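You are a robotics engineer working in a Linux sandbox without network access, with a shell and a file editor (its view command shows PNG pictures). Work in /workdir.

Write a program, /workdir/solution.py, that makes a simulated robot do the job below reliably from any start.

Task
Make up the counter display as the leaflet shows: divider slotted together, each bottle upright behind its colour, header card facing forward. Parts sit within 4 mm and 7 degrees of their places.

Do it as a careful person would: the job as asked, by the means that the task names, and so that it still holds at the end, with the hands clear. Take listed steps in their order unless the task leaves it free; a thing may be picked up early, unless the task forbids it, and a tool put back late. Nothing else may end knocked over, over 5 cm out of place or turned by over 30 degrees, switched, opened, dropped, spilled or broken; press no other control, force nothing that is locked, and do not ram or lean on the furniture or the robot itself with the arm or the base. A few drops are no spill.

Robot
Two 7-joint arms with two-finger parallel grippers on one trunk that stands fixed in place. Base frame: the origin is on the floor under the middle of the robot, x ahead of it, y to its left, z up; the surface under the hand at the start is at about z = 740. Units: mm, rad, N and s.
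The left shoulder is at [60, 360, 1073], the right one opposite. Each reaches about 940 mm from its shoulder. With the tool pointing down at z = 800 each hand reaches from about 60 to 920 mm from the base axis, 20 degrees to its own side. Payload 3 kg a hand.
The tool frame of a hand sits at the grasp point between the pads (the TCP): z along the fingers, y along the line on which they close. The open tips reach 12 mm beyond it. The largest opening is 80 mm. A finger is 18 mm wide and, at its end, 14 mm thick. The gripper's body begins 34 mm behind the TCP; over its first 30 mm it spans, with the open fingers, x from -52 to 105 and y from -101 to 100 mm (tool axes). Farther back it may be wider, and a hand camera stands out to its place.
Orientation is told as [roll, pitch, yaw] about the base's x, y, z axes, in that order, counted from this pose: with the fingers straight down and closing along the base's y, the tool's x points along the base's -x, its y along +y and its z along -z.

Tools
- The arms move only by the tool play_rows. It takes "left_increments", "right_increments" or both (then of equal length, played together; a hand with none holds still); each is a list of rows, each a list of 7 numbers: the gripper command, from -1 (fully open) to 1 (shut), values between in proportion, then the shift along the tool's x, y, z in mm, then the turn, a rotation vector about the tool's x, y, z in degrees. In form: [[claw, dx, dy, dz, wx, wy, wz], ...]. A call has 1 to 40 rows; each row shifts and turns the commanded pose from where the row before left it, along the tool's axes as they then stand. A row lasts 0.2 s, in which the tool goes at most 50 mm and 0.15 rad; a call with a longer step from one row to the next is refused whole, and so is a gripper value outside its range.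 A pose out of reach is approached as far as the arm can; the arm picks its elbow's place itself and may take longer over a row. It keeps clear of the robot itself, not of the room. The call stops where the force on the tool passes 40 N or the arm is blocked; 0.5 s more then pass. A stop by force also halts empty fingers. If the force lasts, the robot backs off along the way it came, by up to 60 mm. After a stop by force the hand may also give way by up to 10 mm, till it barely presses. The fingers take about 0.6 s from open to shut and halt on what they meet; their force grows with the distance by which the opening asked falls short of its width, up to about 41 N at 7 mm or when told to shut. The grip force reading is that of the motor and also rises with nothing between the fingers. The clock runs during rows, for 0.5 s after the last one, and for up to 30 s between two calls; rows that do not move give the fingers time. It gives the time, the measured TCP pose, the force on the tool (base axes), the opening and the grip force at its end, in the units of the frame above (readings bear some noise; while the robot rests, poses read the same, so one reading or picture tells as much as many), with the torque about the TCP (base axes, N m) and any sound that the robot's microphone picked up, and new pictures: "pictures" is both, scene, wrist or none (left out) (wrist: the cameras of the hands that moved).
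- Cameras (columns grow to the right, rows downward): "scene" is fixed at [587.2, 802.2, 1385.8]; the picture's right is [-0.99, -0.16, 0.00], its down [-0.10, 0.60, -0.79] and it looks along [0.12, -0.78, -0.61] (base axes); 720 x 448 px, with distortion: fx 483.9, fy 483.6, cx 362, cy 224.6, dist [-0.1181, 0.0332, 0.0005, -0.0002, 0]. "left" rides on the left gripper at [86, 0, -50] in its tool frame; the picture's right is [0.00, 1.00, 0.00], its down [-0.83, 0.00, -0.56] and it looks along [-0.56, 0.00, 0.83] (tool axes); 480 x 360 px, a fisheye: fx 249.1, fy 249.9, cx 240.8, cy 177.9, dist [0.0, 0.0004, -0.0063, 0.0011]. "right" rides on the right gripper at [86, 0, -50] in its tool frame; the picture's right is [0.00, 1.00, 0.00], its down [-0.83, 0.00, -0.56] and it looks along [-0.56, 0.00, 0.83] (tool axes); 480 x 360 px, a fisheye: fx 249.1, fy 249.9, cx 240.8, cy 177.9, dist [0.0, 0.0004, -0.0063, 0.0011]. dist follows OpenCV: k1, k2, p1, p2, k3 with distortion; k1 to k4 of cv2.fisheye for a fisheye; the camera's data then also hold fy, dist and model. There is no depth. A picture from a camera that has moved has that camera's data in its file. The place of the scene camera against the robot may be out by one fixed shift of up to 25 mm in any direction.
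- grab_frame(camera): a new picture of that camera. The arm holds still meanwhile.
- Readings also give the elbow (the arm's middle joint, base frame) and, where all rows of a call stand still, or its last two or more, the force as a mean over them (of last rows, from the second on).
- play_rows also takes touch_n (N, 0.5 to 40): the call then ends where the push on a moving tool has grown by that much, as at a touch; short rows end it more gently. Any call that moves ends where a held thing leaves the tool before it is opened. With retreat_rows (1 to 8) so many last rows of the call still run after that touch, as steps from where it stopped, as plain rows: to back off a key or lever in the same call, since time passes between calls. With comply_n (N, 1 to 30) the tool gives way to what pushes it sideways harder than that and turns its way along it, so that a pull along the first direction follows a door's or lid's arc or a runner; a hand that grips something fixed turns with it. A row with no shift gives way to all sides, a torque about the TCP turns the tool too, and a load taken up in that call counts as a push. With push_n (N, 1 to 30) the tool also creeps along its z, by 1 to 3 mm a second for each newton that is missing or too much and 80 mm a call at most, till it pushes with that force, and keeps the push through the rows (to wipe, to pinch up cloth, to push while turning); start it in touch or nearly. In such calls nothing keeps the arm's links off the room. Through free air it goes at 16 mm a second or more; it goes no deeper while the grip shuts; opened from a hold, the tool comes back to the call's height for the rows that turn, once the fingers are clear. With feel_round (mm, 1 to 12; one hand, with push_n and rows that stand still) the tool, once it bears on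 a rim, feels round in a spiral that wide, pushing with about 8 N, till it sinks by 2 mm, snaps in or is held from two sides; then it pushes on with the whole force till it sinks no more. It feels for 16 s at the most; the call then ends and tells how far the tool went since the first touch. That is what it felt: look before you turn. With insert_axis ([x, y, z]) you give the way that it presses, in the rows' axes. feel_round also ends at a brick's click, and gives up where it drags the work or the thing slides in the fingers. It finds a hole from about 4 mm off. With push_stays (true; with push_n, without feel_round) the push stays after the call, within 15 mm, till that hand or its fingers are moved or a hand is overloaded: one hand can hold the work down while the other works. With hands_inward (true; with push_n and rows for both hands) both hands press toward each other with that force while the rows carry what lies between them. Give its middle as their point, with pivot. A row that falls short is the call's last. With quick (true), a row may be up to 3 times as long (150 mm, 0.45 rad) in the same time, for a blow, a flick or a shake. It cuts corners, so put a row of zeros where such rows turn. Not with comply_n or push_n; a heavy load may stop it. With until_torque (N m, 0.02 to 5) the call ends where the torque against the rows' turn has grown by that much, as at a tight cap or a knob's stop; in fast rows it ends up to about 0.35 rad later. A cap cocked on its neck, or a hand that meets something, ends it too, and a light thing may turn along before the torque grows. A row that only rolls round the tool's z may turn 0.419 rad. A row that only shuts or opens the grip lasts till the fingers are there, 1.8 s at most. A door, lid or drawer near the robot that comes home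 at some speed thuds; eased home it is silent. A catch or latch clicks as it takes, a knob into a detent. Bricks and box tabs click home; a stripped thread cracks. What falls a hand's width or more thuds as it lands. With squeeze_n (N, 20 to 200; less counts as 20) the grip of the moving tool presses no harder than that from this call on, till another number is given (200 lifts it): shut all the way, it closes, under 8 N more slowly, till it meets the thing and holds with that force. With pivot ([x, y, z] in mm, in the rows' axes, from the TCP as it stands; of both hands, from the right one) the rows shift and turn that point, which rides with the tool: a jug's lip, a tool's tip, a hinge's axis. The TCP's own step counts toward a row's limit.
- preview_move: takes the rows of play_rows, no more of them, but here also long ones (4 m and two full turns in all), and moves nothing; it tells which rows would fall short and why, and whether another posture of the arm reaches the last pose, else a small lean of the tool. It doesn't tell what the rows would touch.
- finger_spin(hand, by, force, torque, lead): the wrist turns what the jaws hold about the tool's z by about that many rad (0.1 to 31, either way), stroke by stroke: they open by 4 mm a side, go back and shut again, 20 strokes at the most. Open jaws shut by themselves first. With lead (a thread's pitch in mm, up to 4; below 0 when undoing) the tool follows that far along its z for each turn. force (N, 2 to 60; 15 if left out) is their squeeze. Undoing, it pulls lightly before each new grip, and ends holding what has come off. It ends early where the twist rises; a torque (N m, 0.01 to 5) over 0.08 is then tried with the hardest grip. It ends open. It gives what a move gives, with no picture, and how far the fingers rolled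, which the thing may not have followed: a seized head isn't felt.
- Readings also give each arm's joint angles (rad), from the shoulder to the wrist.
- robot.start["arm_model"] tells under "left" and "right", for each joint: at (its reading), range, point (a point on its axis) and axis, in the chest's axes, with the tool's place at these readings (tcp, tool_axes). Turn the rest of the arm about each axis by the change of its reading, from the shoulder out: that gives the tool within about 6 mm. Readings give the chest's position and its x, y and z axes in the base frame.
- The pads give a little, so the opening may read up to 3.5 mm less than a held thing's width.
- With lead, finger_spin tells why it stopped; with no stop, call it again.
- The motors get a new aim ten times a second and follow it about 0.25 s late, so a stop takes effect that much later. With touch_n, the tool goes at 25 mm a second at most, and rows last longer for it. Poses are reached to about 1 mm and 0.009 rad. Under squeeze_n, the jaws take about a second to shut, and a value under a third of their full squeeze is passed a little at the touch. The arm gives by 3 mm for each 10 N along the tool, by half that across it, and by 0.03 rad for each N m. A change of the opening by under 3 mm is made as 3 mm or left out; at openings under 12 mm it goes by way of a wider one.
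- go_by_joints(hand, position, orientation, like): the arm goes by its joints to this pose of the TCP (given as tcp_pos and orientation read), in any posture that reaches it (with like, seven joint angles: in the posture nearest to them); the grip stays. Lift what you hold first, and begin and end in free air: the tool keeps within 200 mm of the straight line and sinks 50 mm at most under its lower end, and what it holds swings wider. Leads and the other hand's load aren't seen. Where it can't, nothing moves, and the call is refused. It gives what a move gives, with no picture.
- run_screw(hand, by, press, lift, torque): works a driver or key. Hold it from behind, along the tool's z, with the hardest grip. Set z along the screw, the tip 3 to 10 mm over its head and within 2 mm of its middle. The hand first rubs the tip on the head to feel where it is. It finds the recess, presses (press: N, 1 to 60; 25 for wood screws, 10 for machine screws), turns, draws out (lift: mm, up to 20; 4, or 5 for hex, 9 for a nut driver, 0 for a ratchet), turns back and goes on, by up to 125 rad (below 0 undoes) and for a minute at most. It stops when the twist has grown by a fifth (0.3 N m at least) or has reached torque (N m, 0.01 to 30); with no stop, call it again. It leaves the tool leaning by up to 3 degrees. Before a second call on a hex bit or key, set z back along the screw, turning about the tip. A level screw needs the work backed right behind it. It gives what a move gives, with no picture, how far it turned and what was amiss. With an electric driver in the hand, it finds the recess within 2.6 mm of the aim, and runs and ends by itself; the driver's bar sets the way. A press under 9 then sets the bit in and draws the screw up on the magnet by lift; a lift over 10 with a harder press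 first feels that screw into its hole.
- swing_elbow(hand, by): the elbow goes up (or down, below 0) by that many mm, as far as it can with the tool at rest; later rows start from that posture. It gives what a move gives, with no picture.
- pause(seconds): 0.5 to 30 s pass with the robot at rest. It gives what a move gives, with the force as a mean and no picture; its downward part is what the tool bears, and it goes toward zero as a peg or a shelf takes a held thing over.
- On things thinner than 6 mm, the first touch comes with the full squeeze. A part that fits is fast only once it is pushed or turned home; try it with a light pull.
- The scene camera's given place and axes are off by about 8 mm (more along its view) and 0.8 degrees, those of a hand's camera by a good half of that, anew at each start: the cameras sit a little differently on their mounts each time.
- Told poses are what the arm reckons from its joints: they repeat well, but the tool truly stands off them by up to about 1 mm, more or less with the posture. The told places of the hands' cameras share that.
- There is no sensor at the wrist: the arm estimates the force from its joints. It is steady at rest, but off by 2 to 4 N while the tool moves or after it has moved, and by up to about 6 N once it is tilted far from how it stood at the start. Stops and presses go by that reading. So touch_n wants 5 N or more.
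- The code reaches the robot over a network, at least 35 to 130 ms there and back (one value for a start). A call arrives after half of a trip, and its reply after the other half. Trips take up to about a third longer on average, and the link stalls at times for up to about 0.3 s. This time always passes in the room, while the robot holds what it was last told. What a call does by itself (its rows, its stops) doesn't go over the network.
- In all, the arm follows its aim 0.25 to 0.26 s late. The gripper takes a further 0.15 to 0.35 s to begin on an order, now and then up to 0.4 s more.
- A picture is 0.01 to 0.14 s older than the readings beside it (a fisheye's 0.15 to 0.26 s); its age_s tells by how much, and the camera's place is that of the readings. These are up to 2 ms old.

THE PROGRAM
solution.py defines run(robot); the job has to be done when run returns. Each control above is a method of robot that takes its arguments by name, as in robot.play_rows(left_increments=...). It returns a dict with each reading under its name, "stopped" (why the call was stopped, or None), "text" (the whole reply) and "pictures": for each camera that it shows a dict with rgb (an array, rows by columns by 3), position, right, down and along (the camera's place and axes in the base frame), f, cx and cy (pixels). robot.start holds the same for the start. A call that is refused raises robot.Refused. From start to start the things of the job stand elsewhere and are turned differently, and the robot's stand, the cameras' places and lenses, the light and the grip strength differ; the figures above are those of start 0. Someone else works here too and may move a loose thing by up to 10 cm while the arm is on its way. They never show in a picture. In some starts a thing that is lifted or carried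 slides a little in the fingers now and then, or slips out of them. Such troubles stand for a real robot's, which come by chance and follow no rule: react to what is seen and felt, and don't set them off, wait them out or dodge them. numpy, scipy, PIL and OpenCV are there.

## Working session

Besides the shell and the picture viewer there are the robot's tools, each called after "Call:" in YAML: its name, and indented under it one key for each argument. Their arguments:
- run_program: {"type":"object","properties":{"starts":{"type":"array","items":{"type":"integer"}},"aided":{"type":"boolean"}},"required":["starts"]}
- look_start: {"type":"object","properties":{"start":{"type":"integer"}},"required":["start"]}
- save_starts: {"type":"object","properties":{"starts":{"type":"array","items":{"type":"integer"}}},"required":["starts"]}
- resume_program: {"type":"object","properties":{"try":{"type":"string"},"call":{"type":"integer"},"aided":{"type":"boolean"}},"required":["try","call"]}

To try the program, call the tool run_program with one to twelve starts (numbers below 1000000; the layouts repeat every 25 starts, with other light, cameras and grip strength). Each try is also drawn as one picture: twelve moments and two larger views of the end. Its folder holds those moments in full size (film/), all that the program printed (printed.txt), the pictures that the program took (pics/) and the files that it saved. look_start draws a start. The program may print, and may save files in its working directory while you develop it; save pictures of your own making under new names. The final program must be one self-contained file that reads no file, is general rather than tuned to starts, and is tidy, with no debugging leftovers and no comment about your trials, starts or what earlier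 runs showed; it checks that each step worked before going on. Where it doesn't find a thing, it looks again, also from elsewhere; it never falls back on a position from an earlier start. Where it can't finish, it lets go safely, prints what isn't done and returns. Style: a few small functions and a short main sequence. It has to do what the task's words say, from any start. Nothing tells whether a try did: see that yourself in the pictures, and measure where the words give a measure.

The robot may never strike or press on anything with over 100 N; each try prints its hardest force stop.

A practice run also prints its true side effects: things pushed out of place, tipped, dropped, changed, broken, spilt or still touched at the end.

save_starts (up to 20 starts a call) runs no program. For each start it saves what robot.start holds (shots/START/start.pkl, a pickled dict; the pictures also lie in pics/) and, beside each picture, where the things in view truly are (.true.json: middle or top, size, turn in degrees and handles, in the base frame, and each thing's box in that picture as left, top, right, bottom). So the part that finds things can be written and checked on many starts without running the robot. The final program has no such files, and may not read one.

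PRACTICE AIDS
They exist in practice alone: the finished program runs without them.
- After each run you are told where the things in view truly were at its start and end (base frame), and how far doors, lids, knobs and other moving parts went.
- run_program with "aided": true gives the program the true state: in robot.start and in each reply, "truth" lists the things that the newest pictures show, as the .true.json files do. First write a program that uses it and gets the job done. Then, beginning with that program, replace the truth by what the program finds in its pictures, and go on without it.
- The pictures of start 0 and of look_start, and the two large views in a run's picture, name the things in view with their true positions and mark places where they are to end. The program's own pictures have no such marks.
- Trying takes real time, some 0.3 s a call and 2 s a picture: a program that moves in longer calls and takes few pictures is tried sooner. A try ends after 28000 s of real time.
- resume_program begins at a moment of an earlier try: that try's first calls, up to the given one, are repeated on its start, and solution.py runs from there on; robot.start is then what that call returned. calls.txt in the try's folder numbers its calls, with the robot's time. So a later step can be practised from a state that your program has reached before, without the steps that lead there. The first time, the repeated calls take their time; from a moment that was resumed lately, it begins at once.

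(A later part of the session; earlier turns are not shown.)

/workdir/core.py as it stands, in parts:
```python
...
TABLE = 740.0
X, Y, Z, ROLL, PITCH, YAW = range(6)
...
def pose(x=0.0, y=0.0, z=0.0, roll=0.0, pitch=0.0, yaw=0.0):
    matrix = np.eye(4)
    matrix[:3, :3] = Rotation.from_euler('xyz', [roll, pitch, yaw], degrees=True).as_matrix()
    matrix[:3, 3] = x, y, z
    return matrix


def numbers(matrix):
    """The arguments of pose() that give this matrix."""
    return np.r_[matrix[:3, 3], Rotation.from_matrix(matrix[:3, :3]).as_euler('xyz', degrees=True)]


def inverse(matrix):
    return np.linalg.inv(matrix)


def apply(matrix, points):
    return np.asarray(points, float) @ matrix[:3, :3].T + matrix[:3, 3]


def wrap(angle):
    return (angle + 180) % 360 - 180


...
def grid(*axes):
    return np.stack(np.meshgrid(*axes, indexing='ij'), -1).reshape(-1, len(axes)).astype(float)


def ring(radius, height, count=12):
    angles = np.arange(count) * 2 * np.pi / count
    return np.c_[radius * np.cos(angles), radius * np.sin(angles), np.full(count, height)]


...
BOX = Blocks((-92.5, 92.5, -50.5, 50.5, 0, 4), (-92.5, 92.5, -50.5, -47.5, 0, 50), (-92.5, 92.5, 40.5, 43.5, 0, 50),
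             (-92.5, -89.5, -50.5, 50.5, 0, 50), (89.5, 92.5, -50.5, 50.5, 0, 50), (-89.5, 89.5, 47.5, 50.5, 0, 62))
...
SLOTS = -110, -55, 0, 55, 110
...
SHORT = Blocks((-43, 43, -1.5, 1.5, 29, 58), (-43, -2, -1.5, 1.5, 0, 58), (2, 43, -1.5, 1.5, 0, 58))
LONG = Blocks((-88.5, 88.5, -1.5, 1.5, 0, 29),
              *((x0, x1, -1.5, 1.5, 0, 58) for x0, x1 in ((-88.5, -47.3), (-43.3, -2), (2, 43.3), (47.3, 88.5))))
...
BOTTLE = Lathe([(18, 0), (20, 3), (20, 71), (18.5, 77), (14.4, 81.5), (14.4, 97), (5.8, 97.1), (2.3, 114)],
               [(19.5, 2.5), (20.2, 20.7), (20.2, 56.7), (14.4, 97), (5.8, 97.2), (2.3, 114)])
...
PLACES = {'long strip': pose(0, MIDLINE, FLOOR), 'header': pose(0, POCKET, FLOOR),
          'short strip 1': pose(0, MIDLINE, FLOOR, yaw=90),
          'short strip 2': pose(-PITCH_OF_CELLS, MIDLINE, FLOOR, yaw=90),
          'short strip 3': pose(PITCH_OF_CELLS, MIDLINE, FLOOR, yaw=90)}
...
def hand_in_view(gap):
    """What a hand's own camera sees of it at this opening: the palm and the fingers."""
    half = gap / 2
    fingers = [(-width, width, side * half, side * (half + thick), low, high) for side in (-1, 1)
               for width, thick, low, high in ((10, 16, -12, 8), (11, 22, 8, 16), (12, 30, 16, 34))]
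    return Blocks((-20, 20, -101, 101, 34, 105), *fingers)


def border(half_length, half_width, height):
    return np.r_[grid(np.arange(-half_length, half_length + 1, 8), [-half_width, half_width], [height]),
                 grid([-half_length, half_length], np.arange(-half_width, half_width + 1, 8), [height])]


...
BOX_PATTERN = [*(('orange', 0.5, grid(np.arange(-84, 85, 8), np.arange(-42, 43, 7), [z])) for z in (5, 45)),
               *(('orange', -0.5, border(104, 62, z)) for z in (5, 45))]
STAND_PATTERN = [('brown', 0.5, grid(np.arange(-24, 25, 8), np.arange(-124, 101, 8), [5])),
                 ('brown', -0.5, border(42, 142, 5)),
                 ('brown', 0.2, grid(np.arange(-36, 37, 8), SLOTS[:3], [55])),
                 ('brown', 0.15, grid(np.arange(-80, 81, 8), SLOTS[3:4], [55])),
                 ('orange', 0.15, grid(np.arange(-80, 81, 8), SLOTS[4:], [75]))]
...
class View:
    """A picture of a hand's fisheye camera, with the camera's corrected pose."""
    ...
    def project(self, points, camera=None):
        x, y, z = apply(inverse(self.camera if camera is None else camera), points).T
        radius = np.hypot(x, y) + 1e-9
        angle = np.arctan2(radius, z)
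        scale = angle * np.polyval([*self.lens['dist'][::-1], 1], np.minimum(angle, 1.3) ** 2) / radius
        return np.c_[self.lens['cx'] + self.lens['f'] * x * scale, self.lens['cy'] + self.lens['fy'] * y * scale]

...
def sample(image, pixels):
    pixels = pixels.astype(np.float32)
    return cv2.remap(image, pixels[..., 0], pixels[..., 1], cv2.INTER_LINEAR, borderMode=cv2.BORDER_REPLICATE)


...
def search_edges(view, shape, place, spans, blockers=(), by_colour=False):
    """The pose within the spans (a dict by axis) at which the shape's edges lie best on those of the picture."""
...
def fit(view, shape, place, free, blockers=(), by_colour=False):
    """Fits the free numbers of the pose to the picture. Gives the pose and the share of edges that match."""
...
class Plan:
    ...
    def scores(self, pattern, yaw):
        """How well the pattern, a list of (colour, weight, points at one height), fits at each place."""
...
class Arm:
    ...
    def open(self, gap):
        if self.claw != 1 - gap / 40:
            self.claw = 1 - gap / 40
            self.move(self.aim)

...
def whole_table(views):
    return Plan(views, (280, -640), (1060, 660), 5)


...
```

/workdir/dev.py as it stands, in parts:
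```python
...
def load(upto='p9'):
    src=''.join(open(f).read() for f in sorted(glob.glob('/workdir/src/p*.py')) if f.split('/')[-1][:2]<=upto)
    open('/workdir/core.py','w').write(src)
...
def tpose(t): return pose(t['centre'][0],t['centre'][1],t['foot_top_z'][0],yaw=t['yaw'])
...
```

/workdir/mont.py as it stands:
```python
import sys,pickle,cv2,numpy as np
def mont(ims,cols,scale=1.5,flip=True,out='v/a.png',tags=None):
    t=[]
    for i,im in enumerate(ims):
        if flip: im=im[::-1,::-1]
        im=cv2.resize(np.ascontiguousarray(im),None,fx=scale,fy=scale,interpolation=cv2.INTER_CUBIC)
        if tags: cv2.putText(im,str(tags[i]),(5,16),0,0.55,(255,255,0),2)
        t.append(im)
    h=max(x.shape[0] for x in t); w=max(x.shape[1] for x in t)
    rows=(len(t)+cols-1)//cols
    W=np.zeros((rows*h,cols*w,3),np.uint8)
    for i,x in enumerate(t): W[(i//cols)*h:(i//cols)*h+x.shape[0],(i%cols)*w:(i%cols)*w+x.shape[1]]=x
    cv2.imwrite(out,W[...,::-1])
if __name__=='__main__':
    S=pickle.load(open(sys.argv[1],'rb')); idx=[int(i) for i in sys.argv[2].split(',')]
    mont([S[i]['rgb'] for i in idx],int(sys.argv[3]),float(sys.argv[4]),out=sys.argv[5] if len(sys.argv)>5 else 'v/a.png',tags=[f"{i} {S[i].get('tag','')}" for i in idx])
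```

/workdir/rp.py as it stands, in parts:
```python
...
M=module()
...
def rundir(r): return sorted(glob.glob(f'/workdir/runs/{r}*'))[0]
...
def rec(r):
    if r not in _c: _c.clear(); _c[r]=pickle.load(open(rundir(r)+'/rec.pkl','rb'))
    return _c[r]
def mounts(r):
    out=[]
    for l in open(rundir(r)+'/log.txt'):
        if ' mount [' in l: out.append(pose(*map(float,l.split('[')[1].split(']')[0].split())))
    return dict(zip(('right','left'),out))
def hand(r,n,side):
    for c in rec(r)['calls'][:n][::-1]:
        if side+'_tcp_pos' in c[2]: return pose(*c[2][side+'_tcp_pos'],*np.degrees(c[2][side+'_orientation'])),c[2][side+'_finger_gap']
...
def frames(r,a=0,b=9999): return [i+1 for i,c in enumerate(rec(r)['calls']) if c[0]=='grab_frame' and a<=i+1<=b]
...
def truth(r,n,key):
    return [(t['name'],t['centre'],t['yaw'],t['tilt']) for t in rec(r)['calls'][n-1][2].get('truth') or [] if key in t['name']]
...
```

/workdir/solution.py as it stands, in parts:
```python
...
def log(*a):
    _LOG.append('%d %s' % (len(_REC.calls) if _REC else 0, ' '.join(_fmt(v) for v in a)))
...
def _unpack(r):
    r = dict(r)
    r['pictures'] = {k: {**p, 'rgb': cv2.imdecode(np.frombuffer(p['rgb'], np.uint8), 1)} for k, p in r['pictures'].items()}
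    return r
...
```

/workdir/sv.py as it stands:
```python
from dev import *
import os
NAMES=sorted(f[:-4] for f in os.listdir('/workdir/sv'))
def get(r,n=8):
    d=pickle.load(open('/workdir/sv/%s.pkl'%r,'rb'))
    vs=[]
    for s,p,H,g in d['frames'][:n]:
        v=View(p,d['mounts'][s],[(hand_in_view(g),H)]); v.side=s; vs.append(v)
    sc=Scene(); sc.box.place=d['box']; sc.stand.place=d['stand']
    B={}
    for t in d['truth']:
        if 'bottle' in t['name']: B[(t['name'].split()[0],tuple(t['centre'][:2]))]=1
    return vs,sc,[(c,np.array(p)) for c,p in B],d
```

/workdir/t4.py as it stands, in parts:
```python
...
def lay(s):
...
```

```bash
cd /workdir && cat > t10.py <<'E'
from dev import *
D=pickle.load(open('cards.pkl','rb'))
for d in D:
    if d['j']!=0 or abs(d['ih'][0,3]+21)>6: continue
    card=d['H']@d['ih']
    T=d['truth']; tl=[t for t in T if 'long' in t['name']]; ts=min((t for t in T if 'short' in t['name']),key=lambda t:np.linalg.norm(t['centre']-card[:3,3]-(0,0,29)))
    tb=[t for t in T if 'counter' in t['name']][0]
    if not tl or tl[0]['tilt']>3: continue
    ax=card[:3,0]*(1,1,0); mid=apply(card,[0,0,29])
    v=View(d['pic'],d['mount'],[(hand_in_view(d['g']),d['H'])])
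    print(d['r'][:3],d['r'][9:],'dir %+.0f'%(ax@d['box'][:3,1]),'card true-est %.1f z %.1f'%((ts['centre']-mid)@ax,ts['centre'][2]-mid[2]),'box true-est %.1f'%((tb['centre']-d['box'][:3,3])@ax),'long in box %.1f'%apply(inverse(tpose(tb)),tl[0]['centre'])[1],'ih %.1f'%d['ih'][0,3],'mount',np.round(numbers(d['mount']),1),'B' if d['seated'][2]>4 else '')
E
python t10.py | awk '{k=$1" "$2; if(k==p){sub(/mount.*\]/,"")}; p=k; print}'
```

```text
017 0 dir +1 card true-est 0.2 z -0.6 box true-est -0.6 long in box -3.5 ih -21.3 mount [ 0.4 -1.2  4.4 -0.3 -0.4  0.1] 
017 0 dir +1 card true-est 0.4 z -0.3 box true-est -1.1 long in box -3.6 ih -20.8  
017 0 dir +1 card true-est -0.6 z -0.5 box true-est -0.4 long in box -3.5 ih -20.4  
018 6 dir +1 card true-est -2.1 z 0.1 box true-est 1.1 long in box -3.2 ih -20.4 mount [ 1.3  0.1 -2.  -0.1  0.  -0.4] B
018 6 dir +1 card true-est -2.1 z 0.5 box true-est 1.4 long in box -3.2 ih -20.4  B
018 6 dir +1 card true-est -2.6 z 0.3 box true-est 1.4 long in box -3.2 ih -20.4  B
018 6 dir +1 card true-est -2.7 z 0.3 box true-est 1.2 long in box -3.2 ih -20.4  B
018 6 dir +1 card true-est -2.7 z 0.1 box true-est 1.3 long in box -3.5 ih -20.4  B
018 6 dir +1 card true-est -2.3 z -0.1 box true-est 1.3 long in box -3.5 ih -20.4  B
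019 1 dir +1 card true-est 1.2 z -1.2 box true-est 0.1 long in box -2.8 ih -23.0 mount [-1.6  6.  -3.   0.   0.  -0.6] 
019 1 dir +1 card true-est -0.8 z -0.1 box true-est -0.4 long in box -3.2 ih -21.4  
019 1 dir +1 card true-est -0.2 z -0.2 box true-est 0.2 long in box -3.7 ih -20.8  
019 6 dir +1 card true-est 0.3 z -1.5 box true-est 1.4 long in box -2.2 ih -22.6 mount [ 1.2 -0.  -2.2 -0.1  0.  -0.3] 
019 6 dir +1 card true-est -1.3 z -0.2 box true-est 1.0 long in box -3.2 ih -20.5  
019 6 dir +1 card true-est -0.9 z -0.0 box true-est 0.9 long in box -3.2 ih -20.4  
019 13 dir +1 card true-est 3.1 z -1.7 box true-est 1.6 long in box -3.2 ih -23.5 mount [-4.5 -1.9 -2.3 -0.2  0.6 -0.3] 
019 13 dir +1 card true-est 0.6 z 0.5 box true-est 2.0 long in box -4.1 ih -21.1  
019 13 dir +1 card true-est 0.6 z -0.3 box true-est 2.1 long in box -4.1 ih -20.6  
020 18 dir +1 card true-est -2.2 z 1.1 box true-est 0.3 long in box -2.7 ih -20.6 mount [ 1.8 -0.8  0.1  0.1  0.1 -0.8] B
020 24 dir +1 card true-est 0.0 z 0.9 box true-est 0.1 long in box -3.6 ih -21.3 mount [ -5.   -3.5 -13.2   0.3  -0.1  -0.3] 
020 24 dir +1 card true-est -0.7 z 0.4 box true-est -0.2 long in box -3.4 ih -21.5  
020 24 dir +1 card true-est 0.9 z 0.1 box true-est 0.6 long in box -4.2 ih -21.3  
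020 3 dir +1 card true-est -1.0 z -0.2 box true-est -0.8 long in box -2.8 ih -20.7 mount [-2.8 -0.7 -2.3  0.4  0.2  0.5] 
020 3 dir +1 card true-est -0.6 z 0.6 box true-est -0.6 long in box -2.8 ih -20.8  
020 3 dir +1 card true-est -1.3 z -0.3 box true-est -0.4 long in box -3.4 ih -21.2  
020 9 dir +1 card true-est 0.1 z -0.2 box true-est 1.8 long in box -4.1 ih -21.3 mount [ 0.8 -1.8  5.3 -0.1 -0.5  0.1] 
020 9 dir +1 card true-est -0.0 z 0.2 box true-est 1.3 long in box -4.0 ih -20.8  
020 9 dir -1 card true-est -1.6 z 0.4 box true-est -1.1 long in box -2.9 ih -20.7  
```

```bash
cd /workdir && cat > t10.py <<'E'
from dev import *
D=pickle.load(open('cards.pkl','rb'))
R=[];ims=[]
for d in D:
    if d['j']!=0 or abs(d['ih'][0,3]+21)>6: continue
    v=View(d['pic'],d['mount'],[(hand_in_view(d['g']),d['H'])]); card=d['H']@d['ih']
    T=d['truth']; tl=[t for t in T if 'long' in t['name']]; ts=min((t for t in T if 'short' in t['name']),key=lambda t:np.linalg.norm(t['centre']-card[:3,3]-(0,0,29)))
    if not tl or tl[0]['tilt']>3: continue
    ax=card[:3,0]*(1,1,0)
    true=(np.array(ts['centre'])-tl[0]['centre'])@ax
    bl=[(SHORT,card)]
    def off(c,l): return (c[:3,3]-apply(l,[0,0,58]))@ax
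    long=d['box']@PLACES['long strip']
    b4,q=fit(v,BOX,d['box'],(X,Y,Z,YAW),bl+[(LONG,long)])
    l4,ql=fit(v,LONG,b4@PLACES['long strip'],(X,Y,YAW),bl+[(BOX,b4)])
    xs=np.arange(-8,8.01,0.1); pts=grid(-43+xs,[-0.7,0,0.7],[0])
    col=sample(v.smooth,v.project(apply(card,pts)).reshape(len(xs),3,2)).mean(1)
    g=np.linalg.norm(col[6:]-col[:-6],axis=1); dx=xs[3+g.argmax()]
    row=[true,off(card,long),off(card,l4),off(card@pose(dx),l4),off(card@pose(dx),b4@PLACES['long strip']),off(card@pose(dx),long),dx,g.max()]
    R.append(row); print(d['r'][:3],d['r'][9:],np.round(row,1),'B' if d['seated'][2]>4 else '')
R=np.array(R); E=R[:,1:6]-R[:,:1]; print(E.mean(0),E.std(0))
E
python t10.py
python - <<'E'
import sys; sys.path.insert(0,'/workdir')
from dev import *
o=[]
for s in range(25):
    T={}
    for c in ['scene','left','right']:
        for t in json.load(open(f'/workdir/shots/{s}/pics/000_{c}.true.json'))['things']: T[(t['name'],tuple(t['centre']))]=t
    st=[t for t in T.values() if 'stand' in t['name']]
    if st: o+=[apply(inverse(tpose(st[0])),t['centre'])[0] for t in T.values() if 'divider' in t['name']]
print(len(o),np.std(o),np.abs(o).max())
E
```

```text
017 0 [  0.7  -0.2  -0.4  -5.7  -5.6  -5.5  -5.3 182.9] 
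017 0 [  1.2  -0.3  -0.2  -5.5  -5.8  -5.6  -5.3 174. ] 
017 0 [ -1.1  -1.   -0.8  -5.5  -5.8  -5.7  -4.7 168.4] 
018 6 [ -3.5   0.   -0.5  -7.1  -6.6  -6.6  -6.6 172.5] B
018 6 [ -3.5   0.2  -0.9  -7.4  -6.4  -6.3  -6.5 136.4] B
018 6 [ -4.1   0.2  -0.6  -7.3  -6.5  -6.5  -6.7 140. ] B
018 6 [ -4.1   0.1  -0.8  -7.2  -6.3  -6.3  -6.4 149.1] B
018 6 [ -3.2   0.9   1.4  -5.8  -6.4  -6.3  -7.2 174.4] B
018 6 [ -3.2   0.5   0.3  -6.4  -6.3  -6.2  -6.7 148.4] B
019 1 [  0.   -0.5  -1.7  -5.1  -4.3  -3.9  -3.4 102.9] 
019 1 [ -1.1  -0.4  -0.8  -4.6  -4.7  -4.2  -3.8 110.5] 
019 1 [ -0.9  -0.8  -1.   -4.6  -4.8  -4.4  -3.6 102. ] 
019 6 [ -1.9   0.4  -0.5  -6.8  -5.8  -5.9  -6.3 176.9] 
019 6 [ 0.2  2.7  2.9  0.2  0.1  0.  -2.7 86.3] 
019 6 [ -1.    1.1   1.2  -6.2  -6.2  -6.3  -7.4 200. ] 
019 13 [ 0.9 -0.3 -1.3  0.1  1.2  1.1  1.4 98.8] 
019 13 [ -0.4   0.4  -0.   -0.6  -0.2  -0.2  -0.6 115.9] 
019 13 [ -0.5   0.3   0.   -0.6  -0.3  -0.3  -0.6 116.8] 
020 18 [ -3.6  -0.3  -1.4  -7.5  -6.7  -6.4  -6.1 183.5] B
020 24 [  0.1   0.3  -0.3  -8.   -7.7  -7.4  -7.7 123.4] 
020 24 [ -0.2   0.4  -0.   -0.7  -0.6  -0.3  -0.7 127.5] 
020 24 [  1.7   0.6   0.1   0.1   0.3   0.6  -0.  114.5] 
020 3 [ -0.8   0.2  -1.2  -6.9  -5.7  -5.5  -5.7 102.2] 
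020 3 [ -0.7  -0.   -0.9  -6.9  -6.3  -6.   -6.  113.8] 
020 3 [  0.5   1.5   0.7  -6.   -5.3  -5.2  -6.7 106.5] 
020 9 [ -0.9   0.1  -0.2  -5.8  -5.7  -5.5  -5.6 141.7] 
020 9 [ -0.6   0.2   0.   -5.8  -5.9  -5.6  -5.8 151.7] 
020 9 [  0.2   0.3   0.2  -7.4  -7.6  -7.3  -7.6 134.6] 
[ 1.29  0.81 -3.99 -3.65 -3.51] [1.73 1.77 2.25 2.31 2.26]
96 0.44780300438197673 1.3746208142287628
```

```bash
cd /workdir && n=$(grep -m1 'find_card header' runs/020_start5/log.txt | cut -d' ' -f1); ./lg 020_start5 $((n-1)) $((n+22)) all | grep -v snap | cut -c1-150; python - <<E
from rp import *
for f in frames('020_start5',$n-1,$n+22): print(f,truth('020_start5',f,'stand'),truth('020_start5',f,'header'))
E
```

```text
119 confirm stand [717.6 163.0 -74.7] moved [-0.4 -0.0 0.0] 0.88
119 find_card header [0.5 109.7 8.0 2.0 0.0 0.0] 0.96
120   l [804.2 206.9 1030.3 0.0 -0.0 -29.8] e [-0.4 -0.4 0.1 0.2 -0.1 0.1] g 22.10 F (-1.50 0.60 1.30) 
121   l [806.4 228.7 960.0 2.0 0.0 -74.7] e [-0.1 0.3 -0.0 -0.1 -0.3 -0.4] g 22.10 F (0.20 0.10 0.20) 
122   l [806.4 228.7 937.9 2.0 0.0 -74.7] e [0.5 0.3 -0.3 0.2 0.1 -0.3] g 22.10 F (-0.30 -0.40 1.60) 
124 confirm stand [718.0 162.5 -74.7] moved [0.6 0.3 0.0] 0.94
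125   l [806.8 228.2 937.8 2.0 0.0 -74.7] e [-0.0 -0.0 -0.1 0.2 -0.0 -0.3] g 22.10 F (-0.30 -0.40 1.70) 
126   l [808.0 228.5 902.9 2.0 0.0 -74.7] e [-0.2 -0.2 -0.7 0.1 0.1 0.4] g 22.10 F (0.00 -0.90 1.30) 
127   l [807.9 228.6 902.7 2.0 0.0 -74.6] e [-0.3 -0.1 -0.3 0.1 0.1 0.3] g 2.90 F (-0.10 -0.70 1.40) 
128   l [792.7 316.7 897.5 -1.0 -3.2 -74.8] e [-0.0 0.6 2.0 -0.1 -0.0 -0.0] g 2.90 F (-0.50 0.60 4.50) 
129   l [792.8 316.8 898.0 -1.0 -3.2 -74.9] e [0.4 -0.3 -0.7 -0.1 -0.0 0.0] g 22.10 F (-0.60 0.00 1.10) 
130   l [792.9 318.7 932.8 -1.0 -3.2 -74.9] e [0.1 -0.0 0.1 -0.0 -0.1 0.1] g 22.10 F (0.80 0.70 0.60) 
131   l [792.9 318.7 932.8 -1.1 -3.2 -74.9] e [0.6 -0.1 -0.1 -0.0 -0.1 0.1] g 79.70 F (0.60 0.40 0.90) 
132   l [792.9 318.5 960.0 -1.1 -3.2 -75.0] e [-0.6 -0.2 -0.4 -0.0 0.0 0.1] g 79.70 F (-0.20 1.00 1.50) 
133   l [759.2 163.4 960.0 0.0 0.0 -29.7] e [-0.5 0.7 -0.1 0.2 0.0 0.2] g 79.70 F (-0.70 1.20 -0.50) 
134   l [759.2 163.4 945.0 0.0 0.0 -29.7] e [0.1 0.1 0.6 0.1 -0.1 0.0] g 79.70 F (-0.30 -1.00 1.50) 
136 confirm stand [721.9 179.1 -70.7] moved [-15.0 8.1 4.1] 0.06
137   l [759.2 163.4 960.0 0.0 -0.0 -29.7] e [0.1 -0.4 -0.7 0.1 0.0 -0.1] g 79.70 F (0.50 -0.70 1.10) 
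138   l [718.0 162.5 1060.0 0.0 0.0 -16.7] e [-0.6 0.8 -0.9 -0.3 0.0 -0.1] g 79.70 F (-1.60 0.40 0.90) 
140 search stand [705.4 206.1 -74.6] 0.72
140 SETBACK the stand is not where it was
141   l [746.6 207.0 960.0 0.0 0.0 -29.6] e [0.7 -0.0 0.8 -0.3 0.2 -0.2] g 79.70 F (0.70 0.50 1.20) 
119 [('strip stand', [718.0, 164.0, 752.0], -75.0, 0)] [('header card', [821.0, 192.0, 833.0], -75.0, 2)]
124 [('strip stand', [718.0, 164.0, 752.0], -75.0, 0)] [('header card', [821.0, 192.0, 833.0], -75.0, 2)]
136 [('strip stand', [706.0, 207.0, 752.0], -75.0, 0)] [('header card', [803.0, 278.0, 832.0], -75.0, 5)]
140 [('strip stand', [706.0, 207.0, 752.0], -75.0, 0)] [('header card', [803.0, 278.0, 832.0], -75.0, 5)]
```

```bash
cd /workdir && python - <<'E'
from t4 import *
for s in range(25):
    sc,l,r,info=lay(s)
    d=sorted([(round(np.hypot(*(b.place[:2,3]-r.shoulder[:2]))),b.colour[:2]) for b in sc.bottles])[::-1]
    P=np.array([b.place[:2,3] for b in sc.bottles]); D=np.linalg.norm(P[:,None]-P,axis=2)+999*np.eye(len(P))
    print(s,len(P),[x for x in d if x[0]>785],'minsep %.0f'%D.min(),'y %.0f..%.0f'%(P[:,1].min(),P[:,1].max()),'stand',np.round(numbers(sc.stand.place)[[0,1,5]]),'box',np.round(numbers(sc.box.place)[[0,1,5]]))
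E
```

```text
0 9 [(868, 'wh'), (846, 'pi'), (813, 'or')] minsep 65 y -311..-41 stand [712. 345. -76.] box [808. 113. -12.]
1 9 [(828, 'pi'), (800, 'wh')] minsep 79 y -419..-75 stand [731. 240. -75.] box [808.  72. -19.]
2 9 [] minsep 65 y -476..-182 stand [765. 205. -85.] box [ 770. -114.   15.]
3 9 [] minsep 67 y -339..-70 stand [692. 330. -87.] box [620. 122. 101.]
4 9 [] minsep 69 y -402..-109 stand [492. 289. -69.] box [605. -41.  46.]
5 9 [(868, 'or')] minsep 82 y -509..-237 stand [737. 169. -75.] box [ 770. -122.  -17.]
6 9 [(869, 'wh'), (860, 'pi'), (845, 'or')] minsep 77 y -359..-90 stand [758. 284. -60.] box [744.  64. 131.]
7 9 [(807, 'or')] minsep 88 y -302..0 stand [618. 414. -88.] box [758. 187. 167.]
8 9 [] minsep 72 y -358..-127 stand [596. 260. -74.] box [522.  23. 145.]
9 9 [(900, 'pi'), (811, 'wh'), (789, 'or')] minsep 67 y -308..16 stand [ 827.  434. -120.] box [760. 134. 174.]
10 9 [(863, 'wh'), (796, 'or')] minsep 71 y -401..-82 stand [ 720.  268. -112.] box [ 651.   32. -119.]
11 9 [(805, 'pi')] minsep 86 y -344..-38 stand [745. 349. -62.] box [629. 162. -16.]
12 9 [] minsep 81 y -451..-132 stand [ 658.  275. -111.] box [693. -20. 176.]
13 9 [] minsep 77 y -456..-198 stand [ 812.  164. -103.] box [ 733.  -54. -162.]
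14 9 [] minsep 79 y -486..-147 stand [ 742.  170. -100.] box [631.   3. -16.]
15 8 [] minsep 67 y -484..-173 stand [715. 169. -99.] box [ 606.  -11. -138.]
16 8 [(806, 'wh')] minsep 80 y -498..-218 stand [ 749.  233. -121.] box [669. -39. -93.]
17 9 [(799, 'wh')] minsep 73 y -407..-113 stand [ 708.  193. -100.] box [667. -54. 157.]
18 9 [(887, 'wh'), (869, 'pi'), (794, 'or')] minsep 85 y -483..-121 stand [782. 259. -82.] box [782.  11. -24.]
19 8 [] minsep 77 y -529..-163 stand [695. 140. -86.] box [779. -81.  48.]
20 9 [] minsep 64 y -446..-250 stand [674. 235. -65.] box [ 692.  -89. -105.]
21 9 [] minsep 85 y -414..-63 stand [ 716.  340. -105.] box [608.  54. 175.]
22 9 [] minsep 73 y -406..-88 stand [580. 318. -89.] box [690.  91.  95.]
23 8 [(808, 'pi'), (800, 'wh')] minsep 74 y -442..-125 stand [726. 247. -89.] box [671.  78. -82.]
24 9 [] minsep 65 y -434..-176 stand [ 691.  257. -105.] box [ 750.  -43. -140.]
```

```bash
cd /workdir && cat > t11.py <<'E'
from sv import *
import rp
S=[('brown', 0.5, grid(np.arange(-24, 25, 8), np.arange(-124, 101, 8), [5])),
   ('clear', 0.5, border(46, 146, 0)),('brown', -0.3, border(42, 142, 5)),
   ('brown', 0.2, grid(np.arange(-36, 37, 8), SLOTS[:3], [55])),
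   ('brown', 0.15, grid(np.arange(-80, 81, 8), SLOTS[3:4], [55])),
   ('orange', 0.3, grid(np.arange(-80, 81, 8), SLOTS[4:], [75])),('white', 0.15, grid(np.arange(-80, 81, 8), SLOTS[4:], [160]))]
Bx=[*BOX_PATTERN,('clear',0.3,border(108,66,0))]
yaws=np.arange(-180,180,4)
for r in NAMES:
    d=pickle.load(open('/workdir/sv/%s.pkl'%r,'rb'))
    vs=[View(p,np.eye(4),[(hand_in_view(g),H)]) for s,p,H,g in d['frames'][:8]]
    pl=whole_table(vs); o=[]
    for pat,true in ((STAND_PATTERN,d['stand']),(S,d['stand']),(BOX_PATTERN,d['box']),(Bx,d['box'])):
        sc=np.array([pl.scores(pat,y) for y in yaws])
        near=np.hypot(pl.xs[:,None]-true[0,3],pl.ys-true[1,3])<60
        flip=np.abs(wrap(yaws-numbers(true)[5]))>90
        k,i,j=np.unravel_index((sc*near).argmax(),sc.shape)
        o.append('%.2f f%.2f o%.2f e%.0f'%((sc*near).max(),(sc*near)[flip].max(),(sc*~near).max(),np.hypot(pl.xs[i]-true[0,3],pl.ys[j]-true[1,3])))
    print(r[4:],' | '.join(o))
E
time python t11.py
```

```text
start0 0.74 f0.48 o0.42 e6 | 1.48 f0.94 o0.96 e6 | 0.65 f0.65 o0.46 e7 | 0.92 f0.92 o0.71 e7
start1 0.68 f0.43 o0.56 e11 | 1.40 f0.91 o1.02 e11 | 0.65 f0.65 o0.44 e15 | 0.94 f0.94 o0.69 e9
start9 0.54 f0.39 o0.37 e13 | 1.17 f0.86 o0.85 e8 | 0.64 f0.64 o0.42 e4 | 0.90 f0.90 o0.68 e6
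start1 0.68 f0.43 o0.56 e12 | 1.40 f0.91 o1.02 e12 | 0.65 f0.65 o0.44 e15 | 0.94 f0.94 o0.69 e9
start13 0.76 f0.48 o0.45 e2 | 1.51 f0.98 o1.02 e2 | 0.69 f0.69 o0.48 e7 | 0.98 f0.98 o0.72 e3
start6 0.60 f0.37 o0.35 e2 | 1.32 f0.90 o0.93 e2 | 0.70 f0.70 o0.43 e1 | 1.00 f1.00 o0.67 e1
start16 0.56 f0.39 o0.62 e5 | 1.35 f0.94 o0.96 e5 | 0.70 f0.70 o0.49 e16 | 1.00 f1.00 o0.74 e11
start18 0.72 f0.45 o0.42 e6 | 1.44 f0.96 o0.97 e5 | 0.66 f0.66 o0.47 e3 | 0.93 f0.93 o0.71 e3
start24 0.68 f0.44 o0.61 e5 | 1.46 f0.98 o0.96 e5 | 0.67 f0.67 o0.44 e10 | 0.97 f0.97 o0.68 e10
start3 0.75 f0.48 o0.54 e10 | 1.47 f0.97 o0.94 e2 | 0.70 f0.70 o0.51 e7 | 1.00 f1.00 o0.75 e7
start5 0.77 f0.50 o0.48 e9 | 1.50 f1.02 o1.02 e9 | 0.62 f0.62 o0.50 e2 | 0.89 f0.89 o0.76 e2
start9 0.54 f0.39 o0.37 e13 | 1.17 f0.85 o0.85 e8 | 0.63 f0.63 o0.42 e4 | 0.90 f0.90 o0.68 e6
real	1m24.630s
user	1m23.918s
sys	0m0.295s
```

```bash
cd /workdir && cat > mk3.py <<'E'
from rp import *
out=[]
for r in ['017_start0','019_start1','019_start6','020_start18','020_start24','020_start3','020_start9']:
    for l in open(rundir(r)+'/log.txt'):
        if ' find_bottle ' in l:
            n=int(l.split()[0]); col=l.split()[2]; xy=list(map(float,l.split('[')[1].split(']')[0].split()))
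            c=rec(r)['calls'][n-1]; H,g=hand(r,n,'right')
            out.append(dict(r=r,n=n,pic=M._unpack(c[2])['pictures']['right'],H=H,g=g,mount=mounts(r)['right'],col=col,xy=xy,truth=[t for t in c[2].get('truth') if 'bottle' in t['name']]))
pickle.dump(out,open('bots.pkl','wb')); print(len(out))
E
python mk3.py
cat > t12.py <<'E'
from dev import *
D=pickle.load(open('bots.pkl','rb')); rng=np.random.default_rng(0)
good=[];bad=[];ghost=[]
for d in D:
    v=View(d['pic'],d['mount'],[(hand_in_view(d['g']),d['H'])])
    T=[t for t in d['truth'] if t['tilt']<3]
    t=min(T,key=lambda t:np.linalg.norm(np.subtract(t['centre'][:2],d['xy'])))
    if np.linalg.norm(np.subtract(t['centre'][:2],d['xy']))>15: continue
    bl=[(BOTTLE,pose(*u['centre'][:2],TABLE)) for u in T if u is not t]
    for k,off in enumerate([rng.normal(0,5,2).clip(-10,10),rng.normal(0,5,2).clip(-10,10),rng.normal(0,30,2)]):
        place=pose(*(t['centre'][:2]+off),TABLE,yaw=numbers(d['H'])[5])
        for span in (14,4): place=search_edges(v,BOTTLE,place,{X:span,Y:span},bl)
        place,q=fit(v,BOTTLE,place,(X,Y),bl)
        c=sample(v.masks[d['col']],v.project(apply(place,np.r_[ring(14,68),ring(10,86)]))[None]).mean()
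        e=np.linalg.norm(place[:2,3]-t['centre'][:2])
        (good if e<4 else bad if k<2 else ghost).append((q,c,e,d['col']=='white'))
        if k<2 and (e>=4 or q<.45): print(d['r'],d['n'],d['col'],'off',off,'q %.2f c %.2f e %.1f'%(q,c,e))
for nm,a in (('good',good),('ghost',ghost)):
    a=np.array(a); print(nm,len(a),np.percentile(a,[0,2,50,95,100],axis=0)[:,:3].T.round(2).tolist())
print(sorted([(round(q,2),round(float(c),2),round(e),w) for q,c,e,w in ghost])[::-1][:8])
E
time python t12.py
```

```text
140
020_start9 407 pink off [-10.    -1.57] q 0.45 c 0.83 e 3.3
good 272 [[0.45, 0.61, 0.76, 0.87, 0.92], [0.79, 0.82, 0.88, 1.0, 1.0], [0.4, 0.52, 1.54, 2.72, 3.27]]
ghost 112 [[0.0, 0.0, 0.22, 0.41, 0.62], [0.0, 0.0, 0.12, 0.9, 1.0], [6.16, 9.0, 39.57, 68.21, 127.13]]
[(0.62, 1.0, 8, True), (0.53, 0.77, 23, False), (0.5, 0.36, 38, False), (0.46, 0.29, 24, False), (0.44, 0.76, 39, False), (0.43, 0.0, 43, False), (0.4, 0.47, 16, False), (0.39, 0.97, 13, True)]
real	0m24.210s
user	0m23.773s
sys	0m0.611s
```

```bash
cd /workdir && python - <<'E'
import pickle,numpy as np
s=pickle.load(open('shots/0/start.pkl','rb'))
m=s['arm_model']['right']
print(m.keys() if isinstance(m,dict) else type(m))
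for k,v in m.items():
    if isinstance(v,list) and isinstance(v[0],dict):
        for j in v: print(j)
    else: print(k,v)
print([j['range'] for j in s['arm_model']['left']['joints']])
E
```

```text
dict_keys(['at', 'range', 'point', 'axis', 'slides', 'tcp', 'tool_axes'])
at [0.244, 0.02025, 0.07854, 2.20924, 0.0014, 0.91071, 0.32655]
range [[-2.86234, 2.86234], [-1.72788, 1.72788], [-2.86234, 2.86234], [0.10472, 3.03687], [-2.86234, 2.86234], [-0.57596, 3.12414], [-3.64774, 2.07694]]
point [[60.0, -360.0, 0.0], [60.0, -360.0, 0.0], [66.2, -358.4, 315.9], [144.5, -332.3, 314.3], [480.3, -219.8, 144.5], [480.3, -219.8, 144.5], [563.8, -191.7, 37.6]]
axis [[0.0, 0.0, 1.0], [-0.2416, 0.9704, 0.0], [0.0197, 0.0049, 0.9998], [-0.3169, 0.9485, 0.0016], [0.7497, 0.2515, -0.6121], [-0.3161, 0.9487, 0.0027], [0.0004, 0.003, -1.0]]
slides [False, False, False, False, False, False, False]
tcp [563.9, -191.4, -62.4]
tool_axes [[-1.0, 0.005, -0.0004], [0.005, 1.0, 0.003], [0.0004, 0.003, -1.0]]Traceback (most recent call last):
  File "<stdin>", line 9, in <module>
KeyError: 'joints'
```

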